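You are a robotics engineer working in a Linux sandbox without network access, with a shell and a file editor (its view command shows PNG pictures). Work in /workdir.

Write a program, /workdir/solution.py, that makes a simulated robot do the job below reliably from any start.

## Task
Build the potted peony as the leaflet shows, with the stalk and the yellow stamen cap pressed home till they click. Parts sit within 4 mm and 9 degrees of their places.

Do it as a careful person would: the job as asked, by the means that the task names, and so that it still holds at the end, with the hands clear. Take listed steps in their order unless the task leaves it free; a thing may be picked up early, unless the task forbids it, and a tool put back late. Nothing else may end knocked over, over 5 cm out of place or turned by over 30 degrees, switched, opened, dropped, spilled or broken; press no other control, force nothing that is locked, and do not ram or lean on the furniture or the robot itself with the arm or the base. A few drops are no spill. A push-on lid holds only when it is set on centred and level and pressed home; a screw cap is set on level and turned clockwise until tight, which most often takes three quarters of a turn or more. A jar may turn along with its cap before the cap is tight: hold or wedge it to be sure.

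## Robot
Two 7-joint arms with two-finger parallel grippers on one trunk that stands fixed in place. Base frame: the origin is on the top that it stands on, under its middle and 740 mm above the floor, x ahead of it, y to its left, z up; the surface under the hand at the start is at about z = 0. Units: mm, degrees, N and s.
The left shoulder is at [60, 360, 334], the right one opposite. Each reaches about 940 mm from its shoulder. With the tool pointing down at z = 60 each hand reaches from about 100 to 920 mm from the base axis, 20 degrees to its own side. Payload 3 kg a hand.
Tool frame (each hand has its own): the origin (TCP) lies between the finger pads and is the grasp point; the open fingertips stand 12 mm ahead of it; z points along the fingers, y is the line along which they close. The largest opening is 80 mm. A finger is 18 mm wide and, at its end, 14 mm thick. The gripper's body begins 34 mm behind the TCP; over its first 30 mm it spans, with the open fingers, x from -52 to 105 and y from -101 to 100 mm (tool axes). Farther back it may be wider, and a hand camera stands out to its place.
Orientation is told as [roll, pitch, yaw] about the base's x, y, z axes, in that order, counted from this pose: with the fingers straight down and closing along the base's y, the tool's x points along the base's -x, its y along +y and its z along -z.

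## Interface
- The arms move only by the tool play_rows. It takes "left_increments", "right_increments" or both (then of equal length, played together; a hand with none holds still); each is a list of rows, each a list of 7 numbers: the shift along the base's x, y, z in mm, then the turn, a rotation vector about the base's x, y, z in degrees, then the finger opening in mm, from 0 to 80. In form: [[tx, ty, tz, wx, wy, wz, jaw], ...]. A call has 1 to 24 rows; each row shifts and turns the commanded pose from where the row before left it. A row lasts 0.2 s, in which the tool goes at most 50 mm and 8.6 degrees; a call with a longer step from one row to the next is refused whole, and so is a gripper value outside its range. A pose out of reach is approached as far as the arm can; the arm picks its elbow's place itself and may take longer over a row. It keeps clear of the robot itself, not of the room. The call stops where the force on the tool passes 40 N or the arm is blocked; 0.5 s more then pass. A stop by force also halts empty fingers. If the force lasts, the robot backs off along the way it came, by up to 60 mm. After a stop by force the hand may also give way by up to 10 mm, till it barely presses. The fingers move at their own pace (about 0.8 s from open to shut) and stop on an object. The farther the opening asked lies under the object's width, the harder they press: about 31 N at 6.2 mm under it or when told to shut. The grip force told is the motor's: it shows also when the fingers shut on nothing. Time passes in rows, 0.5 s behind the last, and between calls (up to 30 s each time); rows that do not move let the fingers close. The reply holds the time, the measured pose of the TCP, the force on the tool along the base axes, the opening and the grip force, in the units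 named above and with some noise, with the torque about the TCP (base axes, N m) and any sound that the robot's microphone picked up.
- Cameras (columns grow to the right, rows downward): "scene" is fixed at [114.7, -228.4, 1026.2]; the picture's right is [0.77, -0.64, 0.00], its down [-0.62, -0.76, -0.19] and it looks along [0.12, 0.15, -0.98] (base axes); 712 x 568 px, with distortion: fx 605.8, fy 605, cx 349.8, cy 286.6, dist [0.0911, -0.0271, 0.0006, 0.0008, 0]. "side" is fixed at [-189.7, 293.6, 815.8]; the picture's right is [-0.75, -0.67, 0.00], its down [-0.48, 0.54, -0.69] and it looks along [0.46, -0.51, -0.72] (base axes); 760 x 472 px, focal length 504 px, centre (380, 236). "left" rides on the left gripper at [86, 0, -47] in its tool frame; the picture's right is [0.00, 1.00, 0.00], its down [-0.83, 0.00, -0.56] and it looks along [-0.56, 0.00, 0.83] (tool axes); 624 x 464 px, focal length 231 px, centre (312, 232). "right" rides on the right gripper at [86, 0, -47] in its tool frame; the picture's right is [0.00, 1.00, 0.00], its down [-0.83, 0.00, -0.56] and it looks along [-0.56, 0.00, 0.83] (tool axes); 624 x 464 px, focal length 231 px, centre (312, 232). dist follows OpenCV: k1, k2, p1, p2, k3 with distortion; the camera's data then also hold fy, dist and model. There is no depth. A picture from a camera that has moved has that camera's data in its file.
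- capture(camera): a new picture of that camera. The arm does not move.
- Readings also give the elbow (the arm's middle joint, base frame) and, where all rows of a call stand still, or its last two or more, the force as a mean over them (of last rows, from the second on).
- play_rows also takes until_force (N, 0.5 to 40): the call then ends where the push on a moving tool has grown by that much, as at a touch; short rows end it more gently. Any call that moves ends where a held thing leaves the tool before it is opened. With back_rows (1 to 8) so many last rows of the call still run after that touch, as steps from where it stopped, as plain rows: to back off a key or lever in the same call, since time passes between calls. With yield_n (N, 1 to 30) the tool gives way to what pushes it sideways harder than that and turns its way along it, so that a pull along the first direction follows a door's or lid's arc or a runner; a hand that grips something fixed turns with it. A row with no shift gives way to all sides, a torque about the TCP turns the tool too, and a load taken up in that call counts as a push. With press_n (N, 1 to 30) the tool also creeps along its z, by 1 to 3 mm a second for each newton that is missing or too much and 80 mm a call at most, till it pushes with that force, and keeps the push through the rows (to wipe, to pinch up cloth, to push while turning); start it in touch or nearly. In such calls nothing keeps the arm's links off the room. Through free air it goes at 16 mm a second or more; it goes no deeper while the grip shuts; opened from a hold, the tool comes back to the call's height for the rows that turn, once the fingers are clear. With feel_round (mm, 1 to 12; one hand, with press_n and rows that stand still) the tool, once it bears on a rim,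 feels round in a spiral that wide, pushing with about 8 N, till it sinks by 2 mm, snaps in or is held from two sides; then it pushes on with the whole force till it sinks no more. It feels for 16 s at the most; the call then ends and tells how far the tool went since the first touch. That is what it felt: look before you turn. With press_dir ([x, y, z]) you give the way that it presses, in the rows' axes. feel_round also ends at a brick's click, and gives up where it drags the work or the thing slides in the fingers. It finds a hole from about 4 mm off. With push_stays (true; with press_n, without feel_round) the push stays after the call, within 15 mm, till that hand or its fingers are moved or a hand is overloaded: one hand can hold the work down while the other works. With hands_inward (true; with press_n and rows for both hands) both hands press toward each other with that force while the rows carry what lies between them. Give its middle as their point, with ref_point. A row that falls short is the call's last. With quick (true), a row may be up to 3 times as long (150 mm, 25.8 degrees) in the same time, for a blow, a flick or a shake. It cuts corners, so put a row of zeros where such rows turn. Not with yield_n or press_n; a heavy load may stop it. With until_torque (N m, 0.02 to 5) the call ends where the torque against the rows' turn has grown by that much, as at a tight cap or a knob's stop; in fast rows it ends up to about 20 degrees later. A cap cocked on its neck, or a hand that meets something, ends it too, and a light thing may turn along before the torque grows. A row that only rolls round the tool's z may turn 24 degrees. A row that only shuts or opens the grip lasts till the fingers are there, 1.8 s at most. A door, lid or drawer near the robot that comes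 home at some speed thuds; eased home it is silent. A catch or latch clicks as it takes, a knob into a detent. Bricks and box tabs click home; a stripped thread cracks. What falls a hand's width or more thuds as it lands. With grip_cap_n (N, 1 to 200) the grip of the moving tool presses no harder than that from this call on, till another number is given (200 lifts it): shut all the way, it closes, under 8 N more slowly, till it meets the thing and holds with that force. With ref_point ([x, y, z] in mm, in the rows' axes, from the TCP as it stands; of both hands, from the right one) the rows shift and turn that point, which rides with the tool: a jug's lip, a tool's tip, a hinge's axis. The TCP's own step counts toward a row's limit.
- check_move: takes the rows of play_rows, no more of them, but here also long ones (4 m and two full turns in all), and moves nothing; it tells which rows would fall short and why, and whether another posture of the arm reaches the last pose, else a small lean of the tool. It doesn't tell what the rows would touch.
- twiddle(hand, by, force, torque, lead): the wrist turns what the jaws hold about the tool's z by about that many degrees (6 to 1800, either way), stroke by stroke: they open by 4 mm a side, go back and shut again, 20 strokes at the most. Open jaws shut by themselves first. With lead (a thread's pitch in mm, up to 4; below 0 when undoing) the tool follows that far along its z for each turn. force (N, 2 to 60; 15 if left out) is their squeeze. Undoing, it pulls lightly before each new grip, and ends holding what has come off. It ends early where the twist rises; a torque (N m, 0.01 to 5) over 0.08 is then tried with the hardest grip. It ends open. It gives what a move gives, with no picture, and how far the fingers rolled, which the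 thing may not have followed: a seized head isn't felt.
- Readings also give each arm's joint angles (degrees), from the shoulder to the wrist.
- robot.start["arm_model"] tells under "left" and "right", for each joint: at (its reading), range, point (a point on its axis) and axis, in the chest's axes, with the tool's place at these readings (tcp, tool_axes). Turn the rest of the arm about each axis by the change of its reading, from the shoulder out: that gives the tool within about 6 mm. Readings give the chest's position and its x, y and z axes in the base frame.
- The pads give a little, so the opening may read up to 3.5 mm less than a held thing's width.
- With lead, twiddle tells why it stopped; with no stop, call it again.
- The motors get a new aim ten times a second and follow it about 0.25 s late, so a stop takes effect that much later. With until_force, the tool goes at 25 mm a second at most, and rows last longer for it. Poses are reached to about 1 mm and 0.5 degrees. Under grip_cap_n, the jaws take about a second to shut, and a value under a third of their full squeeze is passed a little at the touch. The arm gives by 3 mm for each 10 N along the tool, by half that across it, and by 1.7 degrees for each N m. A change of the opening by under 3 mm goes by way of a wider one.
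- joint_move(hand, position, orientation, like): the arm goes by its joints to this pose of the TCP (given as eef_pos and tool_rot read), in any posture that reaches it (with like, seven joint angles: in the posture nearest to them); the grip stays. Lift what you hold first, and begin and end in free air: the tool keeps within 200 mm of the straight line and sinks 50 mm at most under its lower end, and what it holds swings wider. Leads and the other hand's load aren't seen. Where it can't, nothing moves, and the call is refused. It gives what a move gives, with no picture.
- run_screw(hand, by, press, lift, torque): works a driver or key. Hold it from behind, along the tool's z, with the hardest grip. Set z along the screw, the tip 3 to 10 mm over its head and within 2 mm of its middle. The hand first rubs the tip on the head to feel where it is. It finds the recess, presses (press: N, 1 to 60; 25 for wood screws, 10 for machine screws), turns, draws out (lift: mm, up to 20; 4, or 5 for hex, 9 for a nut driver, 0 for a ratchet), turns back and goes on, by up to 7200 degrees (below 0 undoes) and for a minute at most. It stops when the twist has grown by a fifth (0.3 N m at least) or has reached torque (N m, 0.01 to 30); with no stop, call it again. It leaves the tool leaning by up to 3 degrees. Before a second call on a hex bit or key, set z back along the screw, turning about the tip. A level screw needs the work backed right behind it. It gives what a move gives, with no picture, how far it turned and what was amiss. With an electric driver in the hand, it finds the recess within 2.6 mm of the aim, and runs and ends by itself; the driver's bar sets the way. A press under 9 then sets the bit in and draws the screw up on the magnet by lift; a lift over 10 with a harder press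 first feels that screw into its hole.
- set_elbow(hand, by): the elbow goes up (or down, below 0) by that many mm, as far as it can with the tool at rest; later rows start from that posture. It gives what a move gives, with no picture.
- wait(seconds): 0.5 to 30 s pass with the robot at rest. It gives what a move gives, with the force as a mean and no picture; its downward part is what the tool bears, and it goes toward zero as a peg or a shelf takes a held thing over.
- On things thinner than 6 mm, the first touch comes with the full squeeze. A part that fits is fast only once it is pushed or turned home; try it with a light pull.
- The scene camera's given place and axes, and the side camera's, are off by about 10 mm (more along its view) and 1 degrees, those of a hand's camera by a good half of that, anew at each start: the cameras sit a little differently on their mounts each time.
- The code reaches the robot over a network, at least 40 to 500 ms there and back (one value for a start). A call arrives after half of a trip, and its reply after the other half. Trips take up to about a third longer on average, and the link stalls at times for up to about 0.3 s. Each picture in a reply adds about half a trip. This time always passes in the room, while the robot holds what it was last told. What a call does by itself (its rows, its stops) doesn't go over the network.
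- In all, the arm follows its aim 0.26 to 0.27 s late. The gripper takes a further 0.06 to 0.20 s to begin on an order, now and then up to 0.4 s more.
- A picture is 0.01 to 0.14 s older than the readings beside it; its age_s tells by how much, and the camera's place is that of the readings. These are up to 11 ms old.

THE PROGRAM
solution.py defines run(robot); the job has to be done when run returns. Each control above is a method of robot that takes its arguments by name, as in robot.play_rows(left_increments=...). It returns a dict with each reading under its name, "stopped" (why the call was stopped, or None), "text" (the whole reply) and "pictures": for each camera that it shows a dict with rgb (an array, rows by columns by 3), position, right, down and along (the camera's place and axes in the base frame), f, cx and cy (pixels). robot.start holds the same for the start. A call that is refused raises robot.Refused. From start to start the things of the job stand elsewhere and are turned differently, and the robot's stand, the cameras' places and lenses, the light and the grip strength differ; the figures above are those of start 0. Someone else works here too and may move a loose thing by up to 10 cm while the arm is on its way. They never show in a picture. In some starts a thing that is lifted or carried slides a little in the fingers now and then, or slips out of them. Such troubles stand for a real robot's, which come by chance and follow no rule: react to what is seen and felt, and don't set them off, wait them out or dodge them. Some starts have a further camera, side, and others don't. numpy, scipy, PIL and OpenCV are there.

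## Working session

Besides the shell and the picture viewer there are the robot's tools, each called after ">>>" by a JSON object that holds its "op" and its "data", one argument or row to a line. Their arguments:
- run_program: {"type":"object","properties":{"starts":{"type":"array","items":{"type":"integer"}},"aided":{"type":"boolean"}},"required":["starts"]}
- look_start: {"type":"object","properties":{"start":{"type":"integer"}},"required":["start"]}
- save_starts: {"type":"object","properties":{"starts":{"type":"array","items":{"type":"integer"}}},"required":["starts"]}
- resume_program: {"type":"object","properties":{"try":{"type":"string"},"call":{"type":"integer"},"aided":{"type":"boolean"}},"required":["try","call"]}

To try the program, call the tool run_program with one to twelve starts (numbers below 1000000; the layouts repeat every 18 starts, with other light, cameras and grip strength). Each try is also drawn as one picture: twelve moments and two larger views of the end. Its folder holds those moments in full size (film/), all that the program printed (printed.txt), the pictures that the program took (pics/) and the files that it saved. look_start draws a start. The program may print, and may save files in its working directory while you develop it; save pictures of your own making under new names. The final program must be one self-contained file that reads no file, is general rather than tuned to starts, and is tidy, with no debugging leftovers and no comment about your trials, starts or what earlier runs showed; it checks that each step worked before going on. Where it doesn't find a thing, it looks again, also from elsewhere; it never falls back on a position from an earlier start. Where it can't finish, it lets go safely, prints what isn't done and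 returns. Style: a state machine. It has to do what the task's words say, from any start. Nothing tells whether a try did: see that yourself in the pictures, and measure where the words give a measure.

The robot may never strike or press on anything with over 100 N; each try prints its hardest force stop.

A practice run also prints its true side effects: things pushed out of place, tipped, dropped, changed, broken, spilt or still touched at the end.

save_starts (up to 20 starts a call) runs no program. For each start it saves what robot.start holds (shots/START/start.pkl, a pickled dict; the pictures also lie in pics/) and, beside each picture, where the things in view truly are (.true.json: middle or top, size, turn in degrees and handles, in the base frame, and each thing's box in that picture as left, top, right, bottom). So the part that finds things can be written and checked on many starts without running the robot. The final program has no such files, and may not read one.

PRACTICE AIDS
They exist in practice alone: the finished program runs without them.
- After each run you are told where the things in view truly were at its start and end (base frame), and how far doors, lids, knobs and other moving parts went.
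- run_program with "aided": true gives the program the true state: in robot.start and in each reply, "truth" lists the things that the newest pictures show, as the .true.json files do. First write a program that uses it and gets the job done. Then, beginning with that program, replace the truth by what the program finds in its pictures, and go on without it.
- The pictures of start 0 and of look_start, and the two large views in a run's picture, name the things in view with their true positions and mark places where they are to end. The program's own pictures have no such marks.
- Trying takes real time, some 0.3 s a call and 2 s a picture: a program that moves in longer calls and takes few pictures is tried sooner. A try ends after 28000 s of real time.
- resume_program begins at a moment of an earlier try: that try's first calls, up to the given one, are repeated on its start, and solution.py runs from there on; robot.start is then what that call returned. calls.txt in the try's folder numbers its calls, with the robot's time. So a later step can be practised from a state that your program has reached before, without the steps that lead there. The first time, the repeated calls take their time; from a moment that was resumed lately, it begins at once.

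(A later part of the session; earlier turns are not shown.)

View /workdir/tmp/ov0.png

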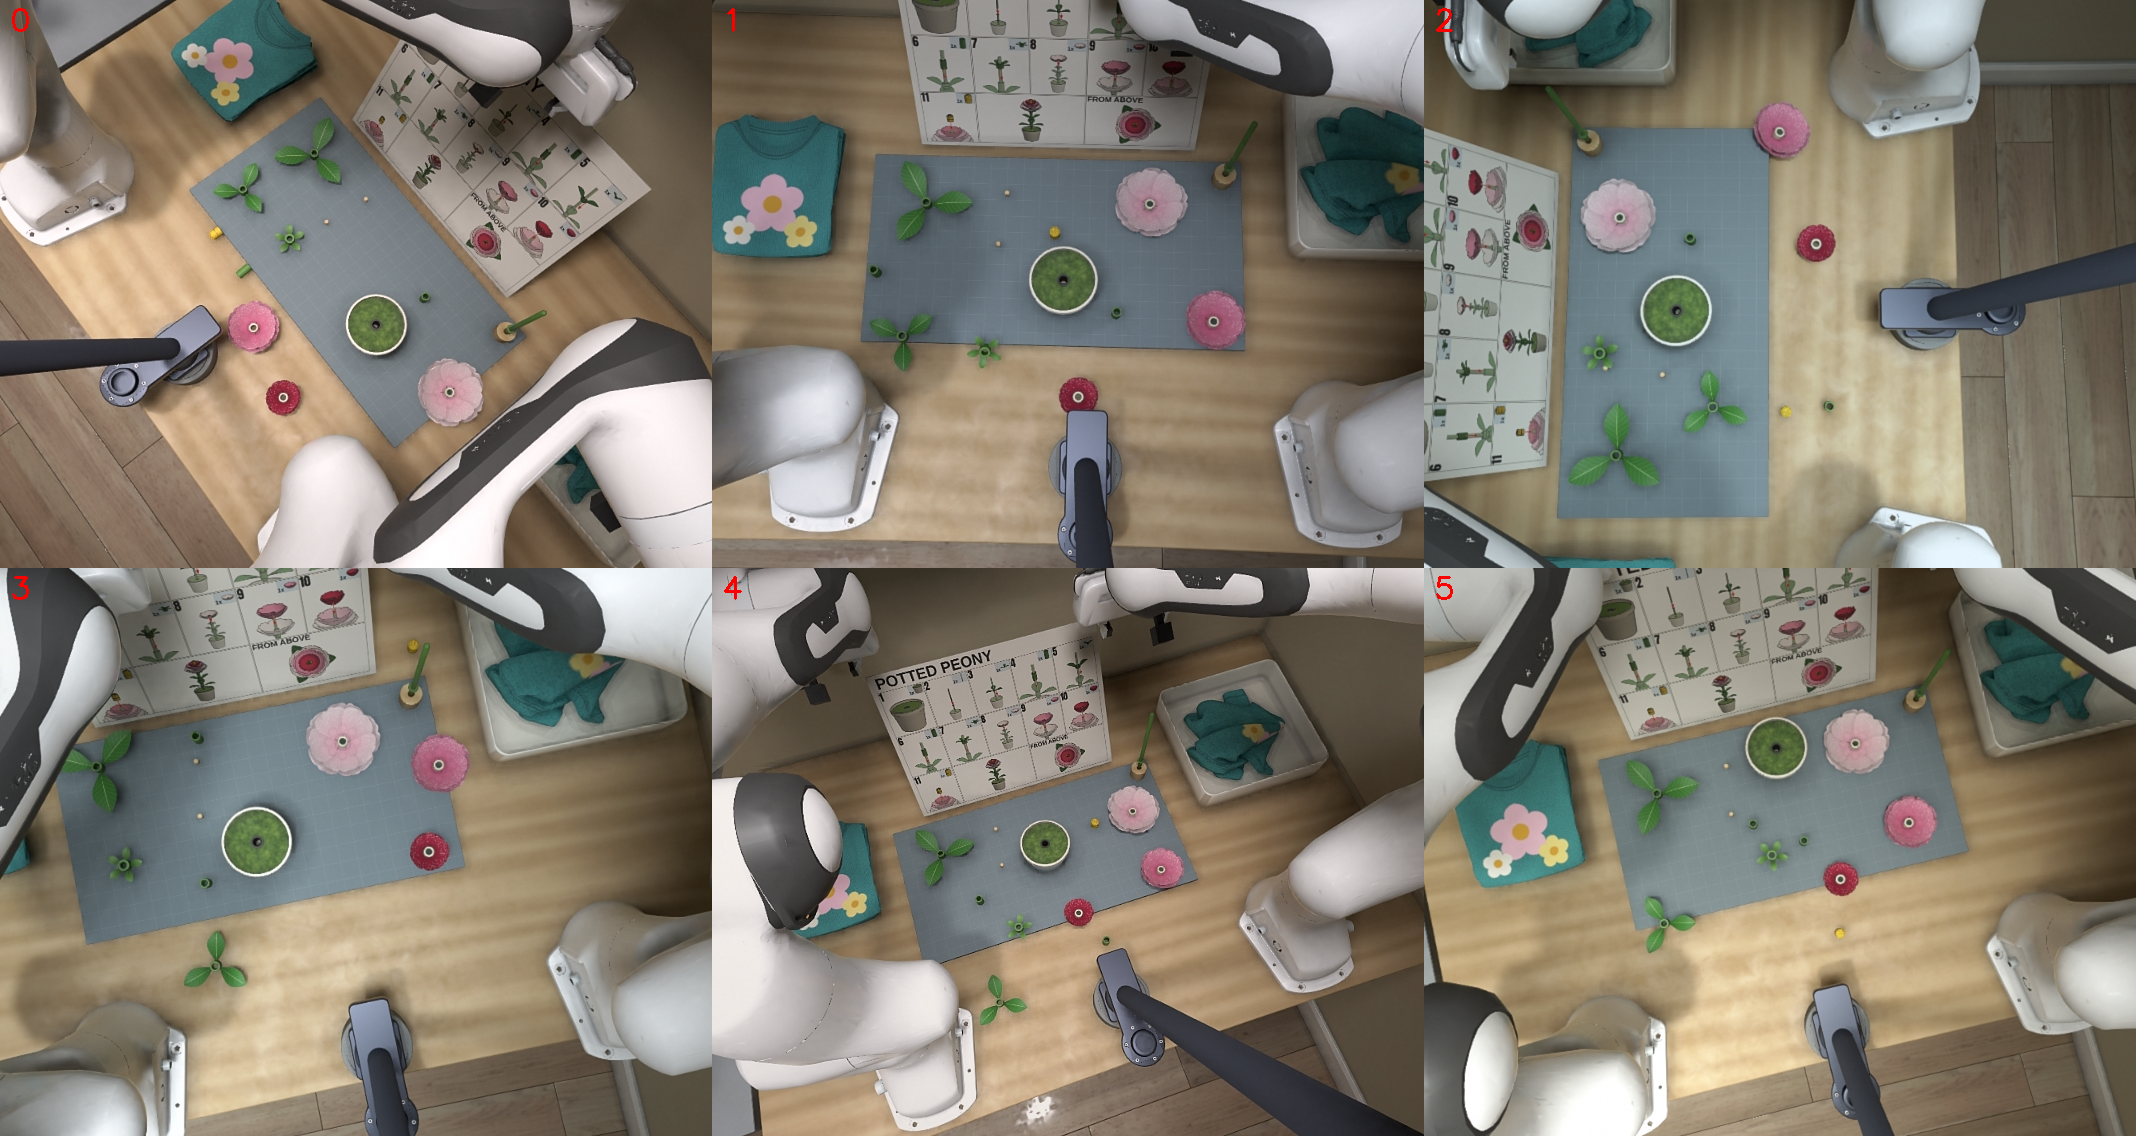

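View /workdir/tmp/ov1.png

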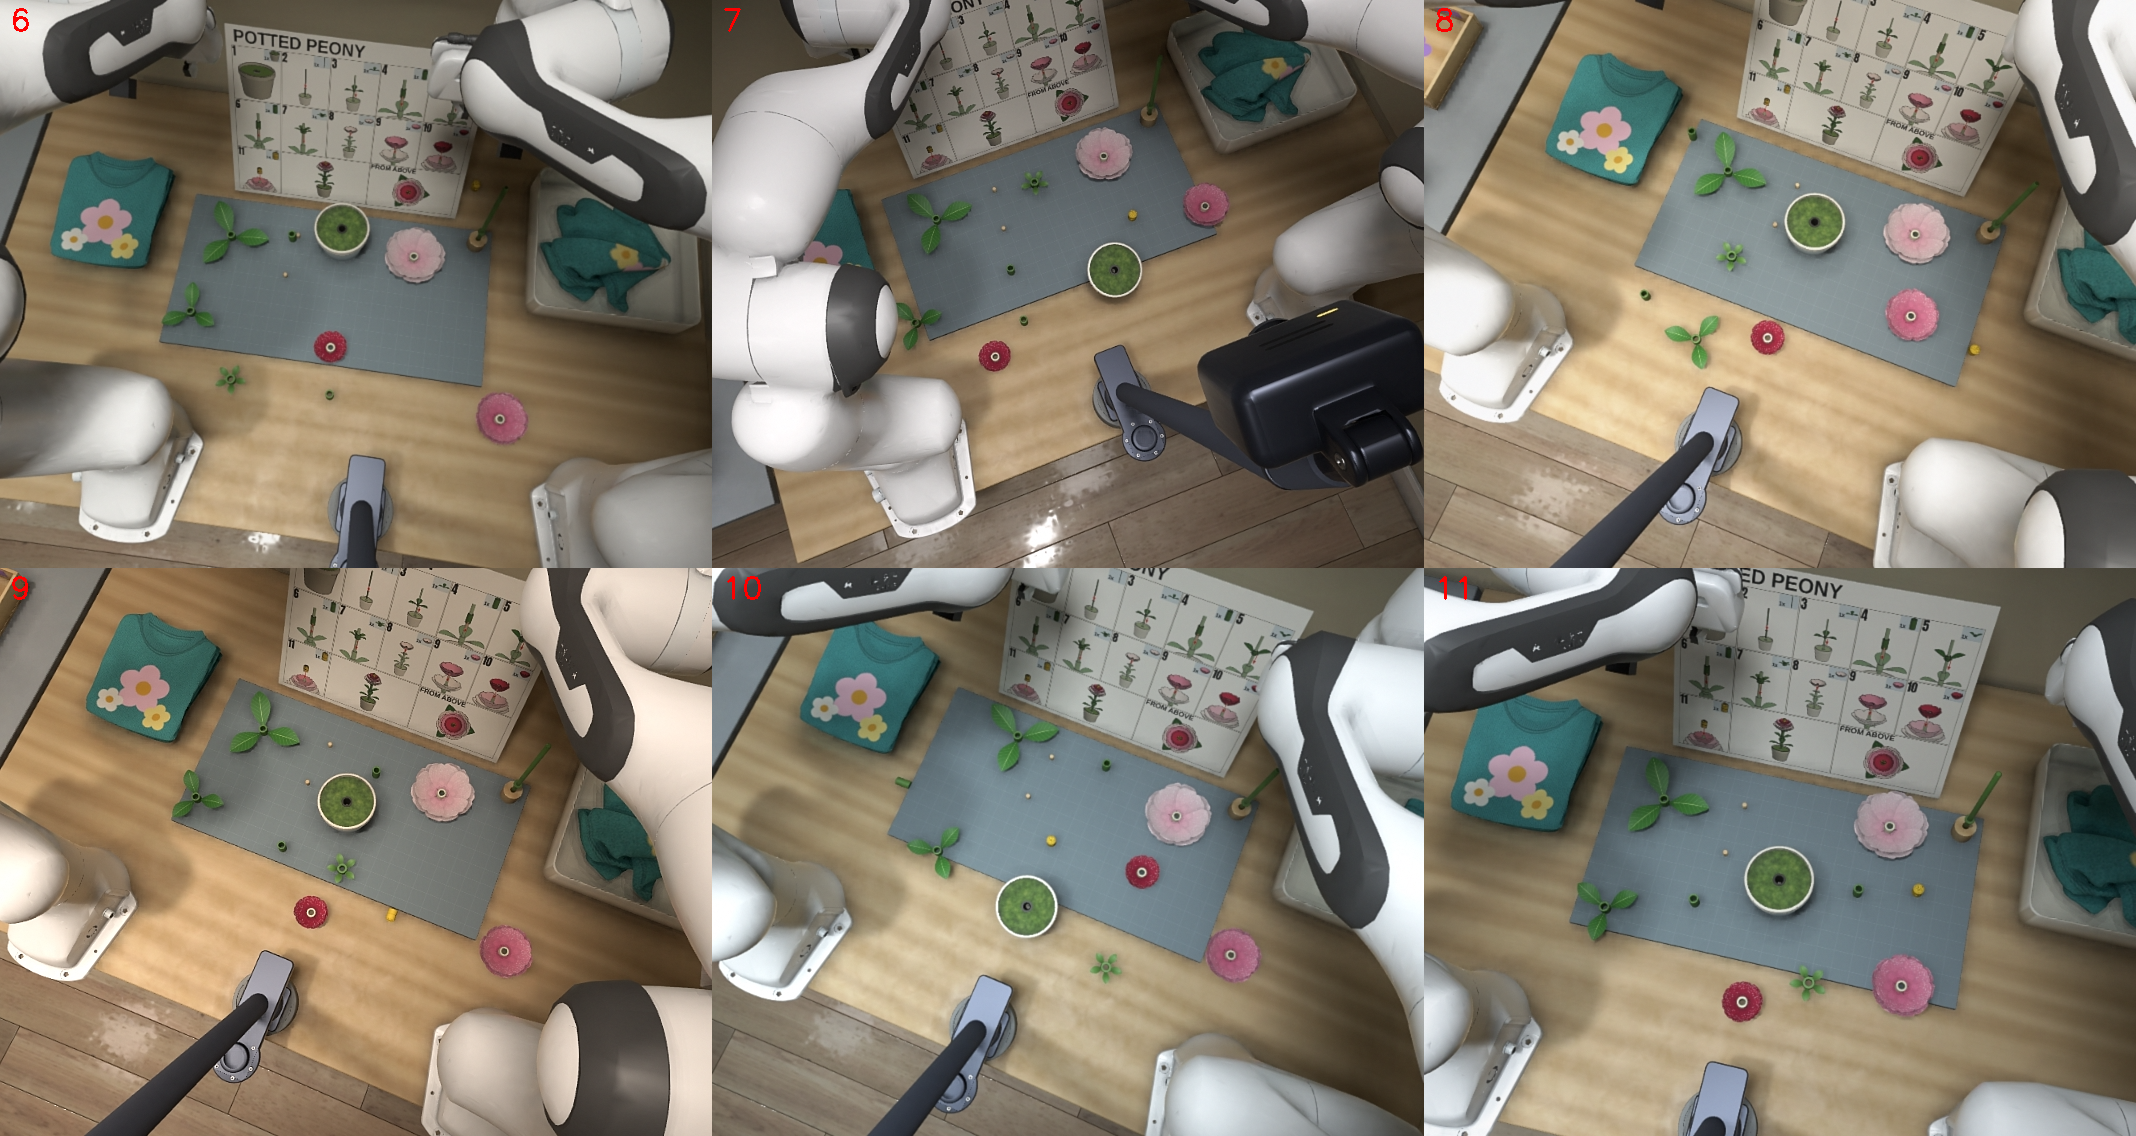

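View /workdir/tmp/ov2.png

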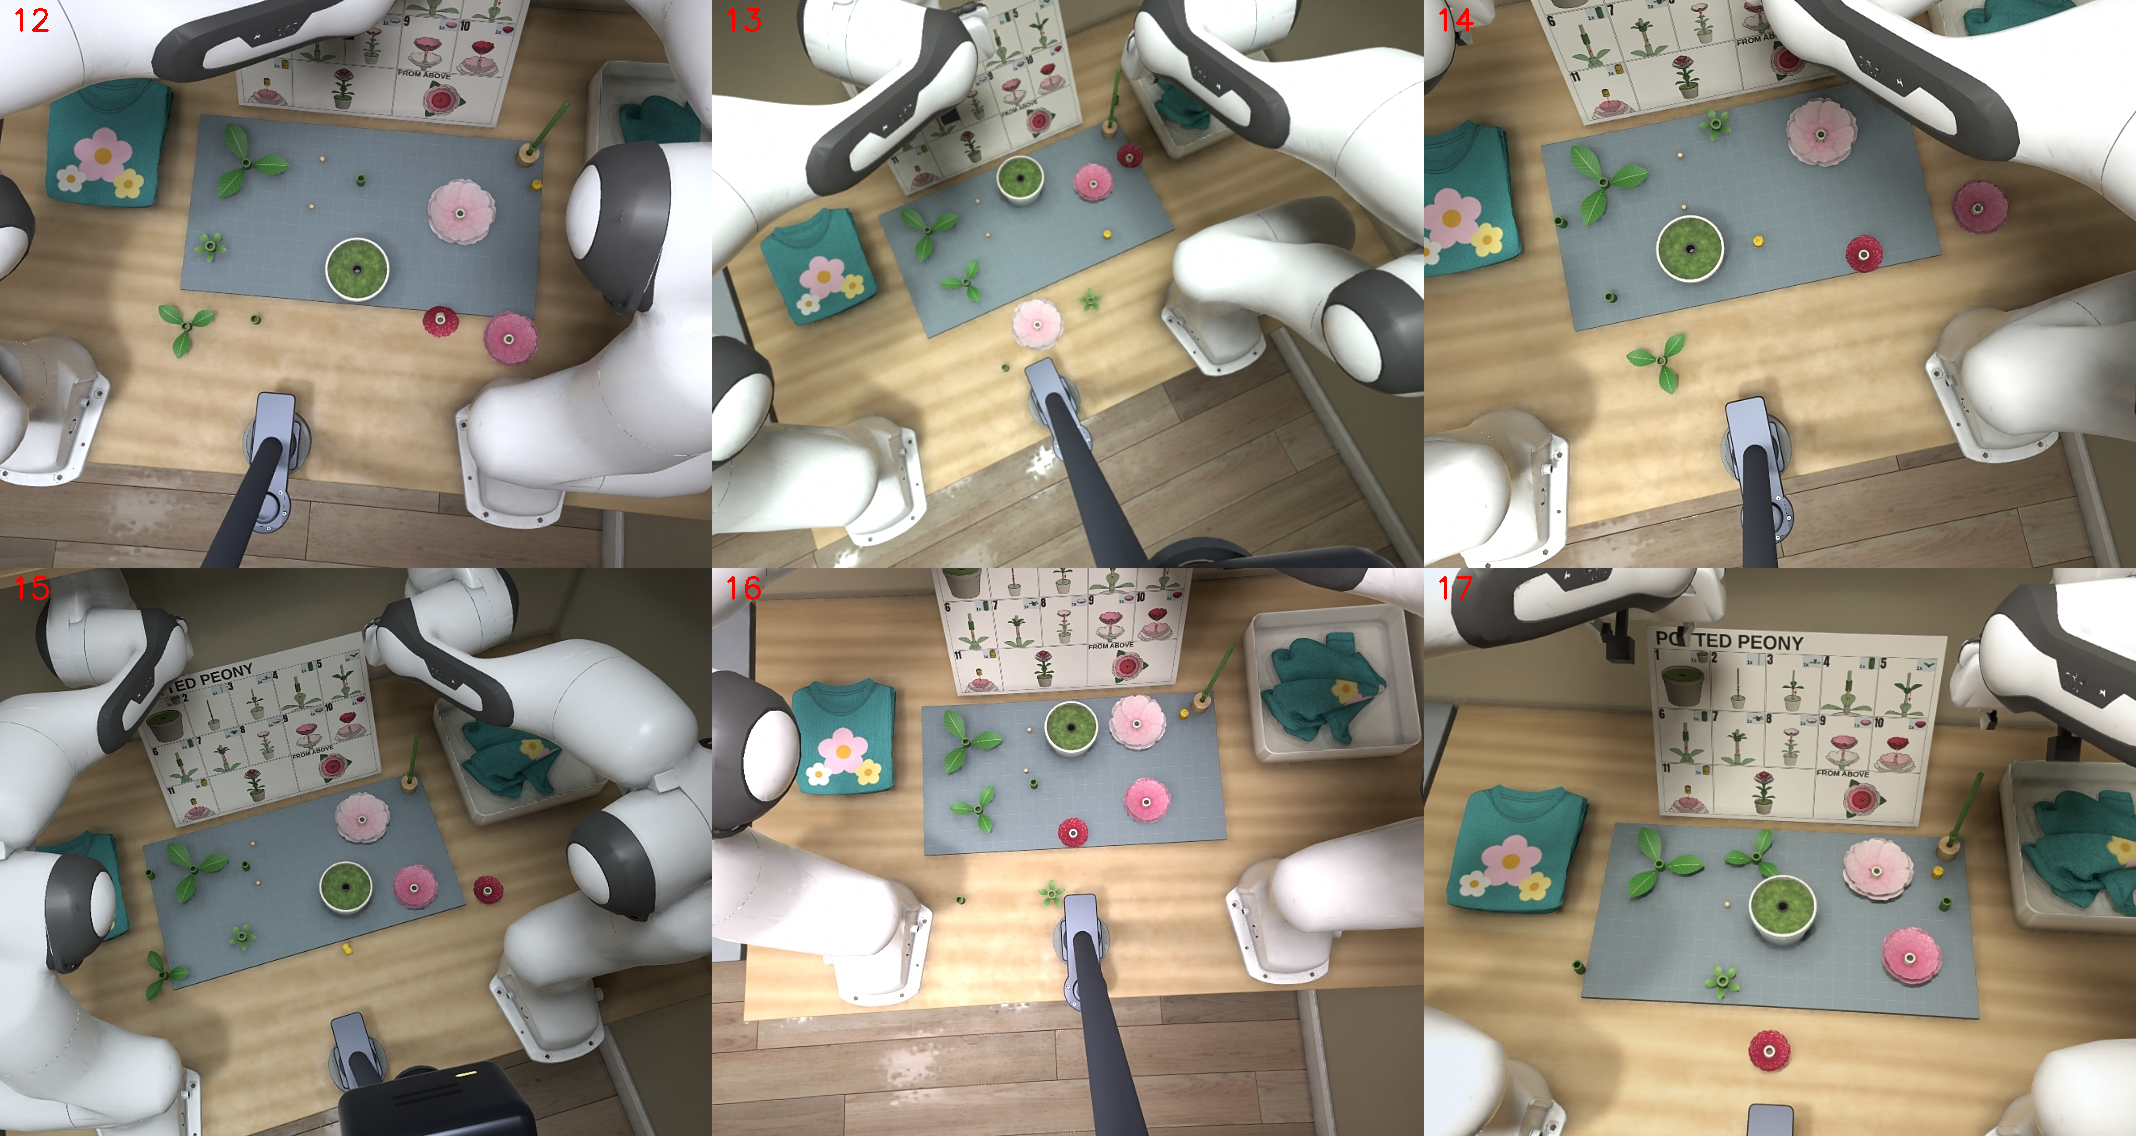

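```bash
cd /workdir; mkdir -p dev; cat > dev/base.py <<'E'
import numpy as np, cv2, pickle
from scipy.spatial.transform import Rotation as Rot
R0=np.diag([-1.,1.,-1.])
def rpy2R(r): return Rot.from_euler('xyz',r,degrees=True).as_matrix()@R0
def R2rpy(R): return Rot.from_matrix(R@R0.T).as_euler('xyz',degrees=True)
class Bot:
    def __init__(s,robot):
        s.r=robot; s.last=robot.start; s.jaw={'left':80.,'right':80.}; s.n=0
    def pose(s,h): return np.array(s.last[h+'_eef_pos'],float), rpy2R(s.last[h+'_tool_rot'])
    def rows(s,h,rows,**k):
        s.last=s.r.play_rows(**{h+'_increments':[[float(x) for x in r] for r in rows]},**k); return s.last
    def go(s,h,p=None,R=None,jaw=None,v=40,**k):
        p0,Q=s.pose(h)
        if jaw is not None: s.jaw[h]=jaw
        d=np.zeros(3) if p is None else np.array(p,float)-p0
        w=np.zeros(3) if R is None else Rot.from_matrix(R@Q.T).as_rotvec(degrees=True)
        n=max(1,int(np.ceil(max(np.linalg.norm(d)/v,np.linalg.norm(w)/8))))
        rows=[[*(d/n),*(w/n),s.jaw[h]]]*n
        for i in range(0,n,24):
            o=s.rows(h,rows[i:i+24],**k)
            if o['stopped']: print('STOP',o['stopped']); break
        return o
    def cap(s,c,name=None):
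        o=s.r.capture(camera=c); p=o['pictures'][c]
        p=dict(p); p['read']={k:v for k,v in s.last.items() if k not in('pictures',)}; p['truth']=o.get('truth')
        if name:
            pickle.dump(p,open(name+'.pkl','wb'))
        return p
E
cat > dev/x1.py <<'E'
def run(robot):
    b=Bot(robot)
    print(dir(robot))
    o=b.go('right',[355,-441,400]); print(o['text']); print(o.keys(), o['pictures'].keys())
    b.go('right',[355,-560,400])
    b.go('left',[450,-50,350])
    R=rpy2R([0,-28,0])
    b.go('left',[440,-50,260],R)
    b.cap('left','leaf_all')
    for z,x in((230,535),(150,495),(80,460)):
        for y in (90,0,-90,-180):
            b.go('left',[x,y,z-20],R)
            b.cap('left',f'leaf_{z}_{y}')
    b.go('left',[440,-50,350],R)
E
cat dev/base.py dev/x1.py > solution.py
```

```text
(no output)
```

>>> {"op": "run_program", "data": {
  "starts": [0],
  "aided": true
}}

```text
start 0: the program ran to its end; ended at 25 s after 30 calls; force stops 0; side effects: none; picture: runs/002_start0/film.png
truly, at the start (base frame, mm): weighted pot middle [264.0, -161.0, 41.0], turned 142.0 degrees; large leaf spray middle [381.0, 130.0, 18.0], turned -90.0 degrees; stem sleeve middle [365.0, -173.0, 21.0], turned -142.0 degrees; small leaf spray middle [242.0, 156.0, 18.0], turned -91.0 degrees; stem sleeve middle [157.0, 55.0, 6.0], turned -86.0 degrees; calyx middle [252.0, 51.0, 15.0], turned 56.0 degrees; large petal ring middle [296.0, -317.0, 24.0], turned -4.0 degrees; medium petal ring middle [112.0, -34.0, 16.0], turned 174.0 degrees; small petal ring middle [81.0, -156.0, 14.0], turned 63.0 degrees; flower stalk middle [429.0, -299.0, 113.0], turned -90.0 degrees; stamen cap middle [159.0, 138.0, 8.0], turned -90.0 degrees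; leaflet middle [575.0, -50.0, 133.0], turned -90.0 degrees; teal t-shirt middle [443.0, -522.0, 26.0]; shirt basket middle [445.0, -530.0, 30.0], turned -90.0 degrees; peony board middle [315.0, -50.0, 18.0], turned -90.0 degrees
truly, at the end (base frame, mm): weighted pot middle [264.0, -161.0, 41.0], turned 142.0 degrees; large leaf spray middle [381.0, 130.0, 18.0], turned -90.0 degrees; stem sleeve middle [365.0, -173.0, 21.0], turned -142.0 degrees; small leaf spray middle [242.0, 156.0, 18.0], turned -91.0 degrees; stem sleeve middle [157.0, 55.0, 6.0], turned -86.0 degrees; calyx middle [252.0, 51.0, 15.0], turned 56.0 degrees; large petal ring middle [296.0, -317.0, 24.0], turned -4.0 degrees; medium petal ring middle [112.0, -34.0, 16.0], turned 174.0 degrees; small petal ring middle [81.0, -156.0, 14.0], turned 63.0 degrees; flower stalk middle [429.0, -299.0, 113.0], turned -90.0 degrees; stamen cap middle [159.0, 138.0, 8.0], turned -90.0 degrees; leaflet middle [575.0, -50.0, 133.0], turned -90.0 degrees; peony board middle [315.0, -50.0, 18.0], turned -90.0 degrees; teal t-shirt middle [443.0, -522.0, 26.0]; shirt basket middle [445.0, -530.0, 30.0], turned -90.0 degrees
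['Refused', '__class__', '__delattr__', '__dict__', '__dir__', '__doc__', '__eq__', '__firstlineno__', '__format__', '__ge__', '__getattr__', '__getattribute__', '__getstate__', '__gt__', '__hash__', '__init__', '__init_subclass__', '__le__', '__lt__', '__module__', '__ne__', '__new__', '__reduce__', '__reduce_ex__', '__repr__', '__setattr__', '__sizeof__', '__static_attributes__', '__str__', '__subclasshook__', '__weakref__', '_answer', '_n', 'start']
time: 0.9
left_eef_pos: [556.7, -60.5, 350.5]
left_tool_rot: [0.0, 0.0, 0.1]
left_force: [0.0, 0.1, -0.5]
left_ft_torque: [0.02, 0.02, 0.04]
left_opening: 79.8
left_finger_force: 0.1
left_joint angles: [33.4, 17.6, 8.0, 92.4, -2.6, 70.1, 41.9]
left_elbow: [199.5, 255.9, 609.6]
right_eef_pos: [354.5, -441.9, 399.5]
right_tool_rot: [0.0, 0.0, 0.0]
right_force: [0.2, 1.2, -0.4]
right_ft_torque: [-0.01, -0.01, -0.01]
right_opening: 80.0
right_finger_force: 0.0
right_joint angles: [-11.8, -47.1, -2.9, 149.6, -2.2, 77.4, -13.3]
right_elbow: [-110.2, -329.1, 607.8]
right joints allow a turn about the tool's z of: [200.0, -250.0]
chest position: [0.0, -0.1, 334.1]
chest axes: [[1.0, 0.0, 0.0], [0.0, 1.0, 0.0], [0.0, 0.0, 1.0]]
dict_keys(['stopped', 'text', 'time', 'left_eef_pos', 'left_tool_rot', 'left_force', 'left_ft_torque', 'left_opening', 'left_finger_force', 'left_joint angles', 'left_elbow', 'right_eef_pos', 'right_tool_rot', 'right_force', 'right_ft_torque', 'right_opening', 'right_finger_force', 'right_joint angles', 'right_elbow', "right joints allow a turn about the tool's z of", 'chest position', 'chest axes', 'truth', 'pictures']) dict_keys([])
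```

```bash
cd /workdir; ls runs/002_start0 runs/002_start0/*; cat runs/002_start0/calls.txt | head -20; cat > tmp/mont.py <<'E'
import sys,cv2,numpy as np,pickle
def load(f):
    if f.endswith('.pkl'): return pickle.load(open(f,'rb'))['rgb'][:,:,::-1].copy()
    return cv2.imread(f)
def mont(ims,cols):
    h=max(i.shape[0] for i in ims); w=max(i.shape[1] for i in ims)
    rows=(len(ims)+cols-1)//cols
    M=np.zeros((rows*h,cols*w,3),np.uint8)
    for k,i in enumerate(ims):
        M[k//cols*h:k//cols*h+i.shape[0],k%cols*w:k%cols*w+i.shape[1]]=i
    return M
if __name__=='__main__':
    out,cols,sc=sys.argv[1],int(sys.argv[2]),float(sys.argv[3])
    ims=[]
    for f in sys.argv[4:]:
        crop=None
        if '@' in f: f,c=f.split('@'); crop=[int(x) for x in c.split(',')]
        i=load(f)
        if crop: i=i[crop[1]:crop[3],crop[0]:crop[2]]
        i=cv2.resize(i,None,fx=sc,fy=sc,interpolation=cv2.INTER_CUBIC if sc>1 else cv2.INTER_AREA)
        cv2.putText(i,f.split('/')[-1][:-4],(3,14),0,.5,(0,255,255),1)
        ims.append(i)
    cv2.imwrite(out,mont(ims,cols))
E
python3 - <<'E'
import pickle,cv2,numpy as np,glob,sys
sys.path.insert(0,'tmp')
from mont import *
fs=[f'runs/002_start0/leaf_{z}_{y}.pkl' for z in (230,150,80) for y in (90,0,-90,-180)]
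import os
if not os.path.exists(fs[0]): fs=[glob.glob('runs/002_start0/**/'+os.path.basename(f),recursive=True)[0] for f in fs]
cv2.imwrite('tmp/a.png',mont([load(f)[::-1,::-1] for f in fs],4))
E
```

```text
runs/002_start0/calls.txt
runs/002_start0/film.png
runs/002_start0/leaf_150_-180.pkl
runs/002_start0/leaf_150_-90.pkl
runs/002_start0/leaf_150_0.pkl
runs/002_start0/leaf_150_90.pkl
runs/002_start0/leaf_230_-180.pkl
runs/002_start0/leaf_230_-90.pkl
runs/002_start0/leaf_230_0.pkl
runs/002_start0/leaf_230_90.pkl
runs/002_start0/leaf_80_-180.pkl
runs/002_start0/leaf_80_-90.pkl
runs/002_start0/leaf_80_0.pkl
runs/002_start0/leaf_80_90.pkl
runs/002_start0/leaf_all.pkl
runs/002_start0/printed.txt
runs/002_start0/solution.py

runs/002_start0:
calls.txt
film
film.png
leaf_150_-180.pkl
leaf_150_-90.pkl
leaf_150_0.pkl
leaf_150_90.pkl
leaf_230_-180.pkl
leaf_230_-90.pkl
leaf_230_0.pkl
leaf_230_90.pkl
leaf_80_-180.pkl
leaf_80_-90.pkl
leaf_80_0.pkl
leaf_80_90.pkl
leaf_all.pkl
pics
printed.txt
solution.py

runs/002_start0/film:
00_0s.png
01_0s.png
02_7s.png
03_7s.png
04_13s.png
05_13s.png
06_19s.png
07_19s.png
08_25s.png
09_25s.png
10_25s.png
11_25s.png

runs/002_start0/pics:
000_left.json
000_left.png
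000_right.json
000_right.png
000_scene.json
000_scene.png
000_side.json
000_side.png
005_left.json
005_left.png
008_left.json
008_left.png
010_left.json
010_left.png
012_left.json
012_left.png
014_left.json
014_left.png
017_left.json
017_left.png
019_left.json
019_left.png
021_left.json
021_left.png
023_left.json
023_left.png
026_left.json
026_left.png
028_left.json
028_left.png
030_left.json
030_left.png
032_left.json
032_left.png
1 0.9 s play_rows
2 2.1 s play_rows
3 3.4 s play_rows
4 4.9 s play_rows
5 4.9 s capture
6 6.5 s play_rows
7 6.6 s capture
8 7.8 s play_rows
9 7.8 s capture
10 9.1 s play_rows
11 9.1 s capture
12 10.3 s play_rows
13 10.4 s capture
14 12.6 s play_rows
15 12.6 s capture
16 13.8 s play_rows
17 13.9 s capture
18 15.1 s play_rows
19 15.1 s capture
20 16.4 s play_rows
```

View /workdir/tmp/a.png

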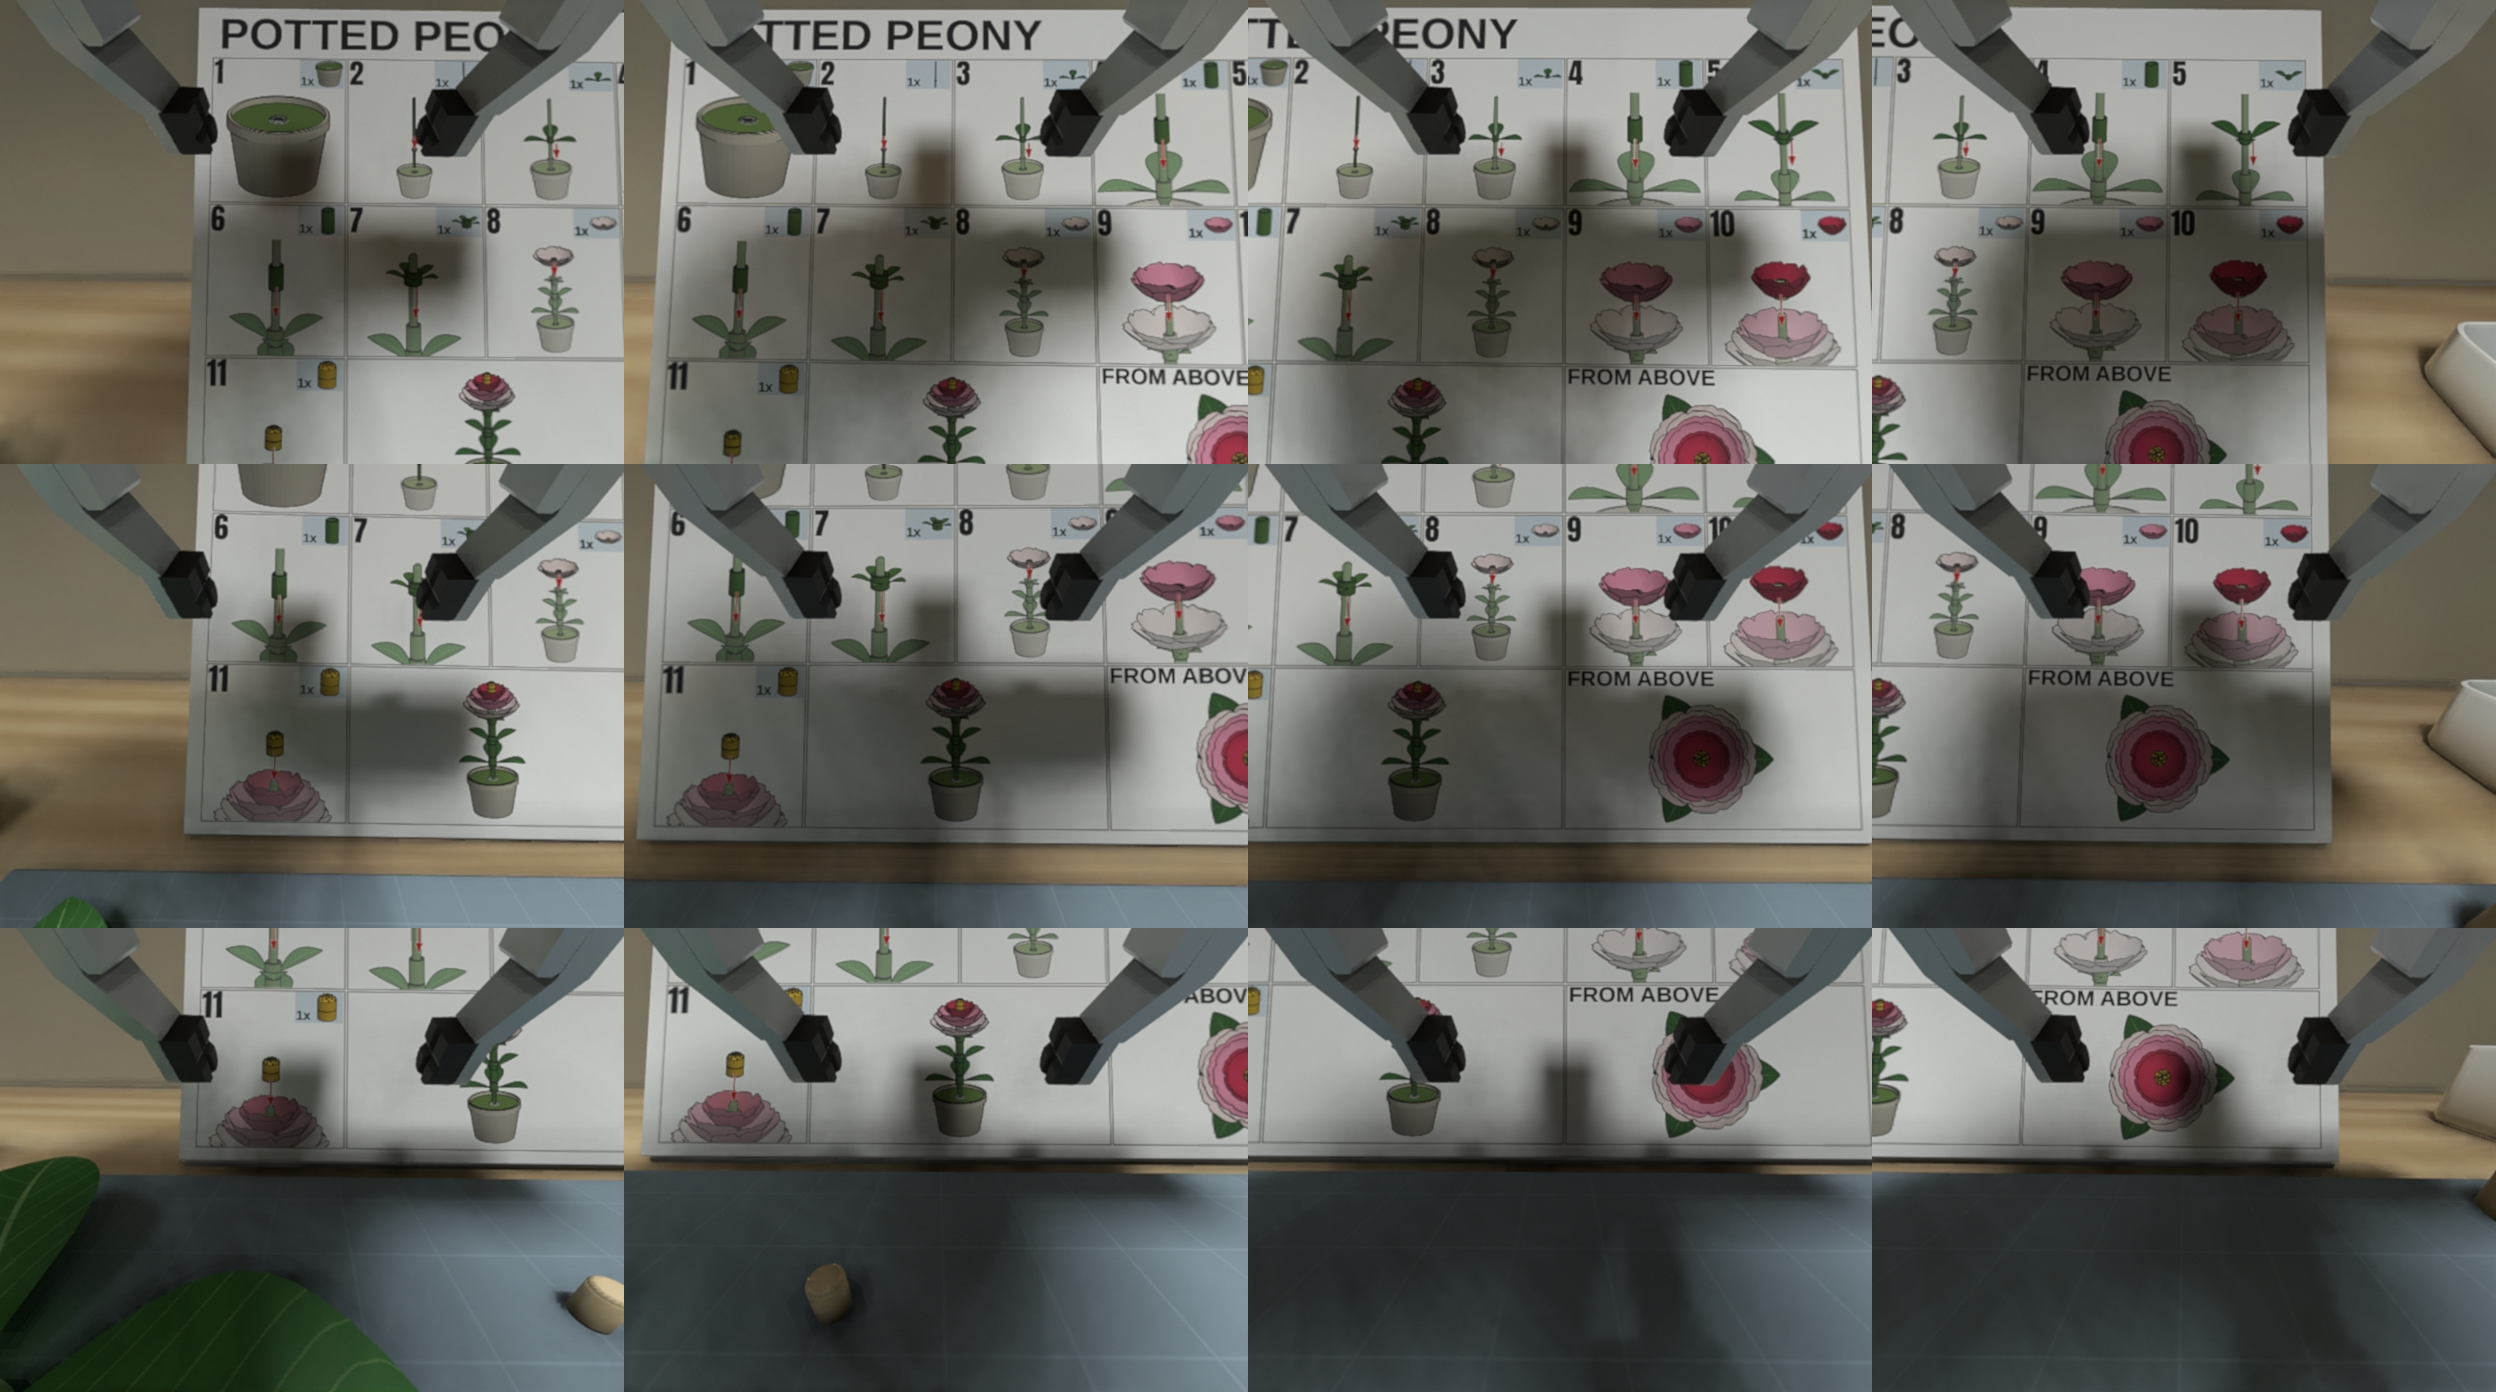

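```bash
cd /workdir; cat > dev/x2.py <<'E'
def run(robot):
    b=Bot(robot)
    b.go('right',[355,-560,400])
    b.go('left',[450,-50,350])
    def look(h,name,p,yaw=0,z=30):
        b.go(h,[p[0],p[1],250],rpy2R([0,0,yaw]))
        b.go(h,[p[0],p[1],p[2]+z])
        b.cap(h,name+'_a')
        R=rpy2R([0,30,yaw])
        c=np.array(p)+[0,0,125]
        b.go(h,c-R@[86,0,-47],R)
        b.cap(h,name+'_b')
        R=rpy2R([0,-30,yaw])
        d=R@np.array([-.56,0,.83])
        b.go(h,np.array(p)-d*165-R@[86,0,-47]+[0,0,-15],R)
        b.cap(h,name+'_c')
        q,_=b.pose(h)
        b.go(h,[q[0],q[1],250])
    look('left','lleaf',[381,130,28],-60)
    look('left','sleaf',[242,156,28],-60)
    look('left','calyx',[252,51,22],-60)
    look('left','cap',[159,138,20],-90)
    look('left','lsleeve',[157,55,20],-90)
    look('left','mring',[112,-34,33],-90)
    b.go('left',[350,300,350],rpy2R([0,0,0]))
    b.go('right',[300,-400,350])
    look('right','pot',[264,-161,74],0)
    look('right','sring',[81,-156,30],90)
    look('right','lring',[296,-317,41],0)
    b.go('right',[330,-299,250],rpy2R([0,-55,0]))
    for z in (230,150,80):
        b.go('right',[380,-299,z]); b.cap('right',f'stalk{z}')
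    b.cap('side','side1'); b.cap('scene','scene1')
    b.go('right',[330,-299,250])
E
cat dev/base.py dev/x2.py > solution.py
```

```text
(no output)
```

>>> {"op": "run_program", "data": {
  "starts": [0],
  "aided": true
}}

```text
start 0: the program ran to its end; ended at 91 s after 86 calls; force stops 1, the hardest at 40 N; side effects: pressed on wallx- with the arm or base; picture: runs/003_start0/film.png
truly, at the start (base frame, mm): weighted pot middle [264.0, -161.0, 41.0], turned 142.0 degrees; large leaf spray middle [381.0, 130.0, 18.0], turned -90.0 degrees; stem sleeve middle [365.0, -173.0, 21.0], turned -142.0 degrees; small leaf spray middle [242.0, 156.0, 18.0], turned -91.0 degrees; stem sleeve middle [157.0, 55.0, 6.0], turned -86.0 degrees; calyx middle [252.0, 51.0, 15.0], turned 56.0 degrees; large petal ring middle [296.0, -317.0, 24.0], turned -4.0 degrees; medium petal ring middle [112.0, -34.0, 16.0], turned 174.0 degrees; small petal ring middle [81.0, -156.0, 14.0], turned 63.0 degrees; flower stalk middle [429.0, -299.0, 113.0], turned -90.0 degrees; stamen cap middle [159.0, 138.0, 8.0], turned -90.0 degrees; leaflet middle [575.0, -50.0, 133.0], turned -90.0 degrees; teal t-shirt middle [443.0, -522.0, 26.0]; shirt basket middle [445.0, -530.0, 30.0], turned -90.0 degrees; peony board middle [315.0, -50.0, 18.0], turned -90.0 degrees
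truly, at the end (base frame, mm): weighted pot middle [266.0, -162.0, 41.0], turned 142.0 degrees; large leaf spray middle [381.0, 129.0, 18.0], turned -90.0 degrees; stem sleeve middle [367.0, -173.0, 21.0], turned -142.0 degrees; small leaf spray middle [243.0, 155.0, 18.0], turned -91.0 degrees; stem sleeve middle [157.0, 55.0, 7.0], turned -86.0 degrees; large petal ring middle [298.0, -318.0, 24.0], turned -4.0 degrees; medium petal ring middle [112.0, -34.0, 16.0], turned 174.0 degrees; small petal ring middle [81.0, -156.0, 14.0], turned 63.0 degrees; flower stalk middle [437.0, -299.0, 113.0], turned -85.0 degrees; stamen cap middle [159.0, 138.0, 8.0], turned -90.0 degrees; peony board middle [316.0, -51.0, 18.0], turned -90.0 degrees; teal t-shirt middle [443.0, -522.0, 26.0]; shirt basket middle [445.0, -530.0, 30.0], turned -90.0 degrees; leaflet middle [575.0, -50.0, 133.0], turned -90.0 degrees
STOP stopped in row 1 (left hand): the arm was blocked (arm near the robot's body); the commanded pose is now the measured one
STOP stopped in row 3 (right hand): the arm was blocked (forearm on something outside); the commanded pose is now the measured one
STOP stopped in row 2 (right hand): the arm was blocked (forearm on something outside); the commanded pose is now the measured one
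STOP stopped in row 6 (right hand): the force on the tool passed its limit at 40 N (the readings are from after the stop); the commanded pose is now the measured one
```

```bash
cd /workdir; R=$(ls -d runs/* | tail -1); python3 tmp/mont.py tmp/a.png 3 1 $R/{lleaf,sleaf,calyx}_{a,b,c}.pkl;  python3 tmp/mont.py tmp/b.png 3 1 $R/{cap,lsleeve,pot}_{a,b,c}.pkl; python3 tmp/mont.py tmp/c.png 3 1 $R/{sring,mring,lring}_{a,b,c}.pkl $R/stalk*.pkl
```

```text
(no output)
```

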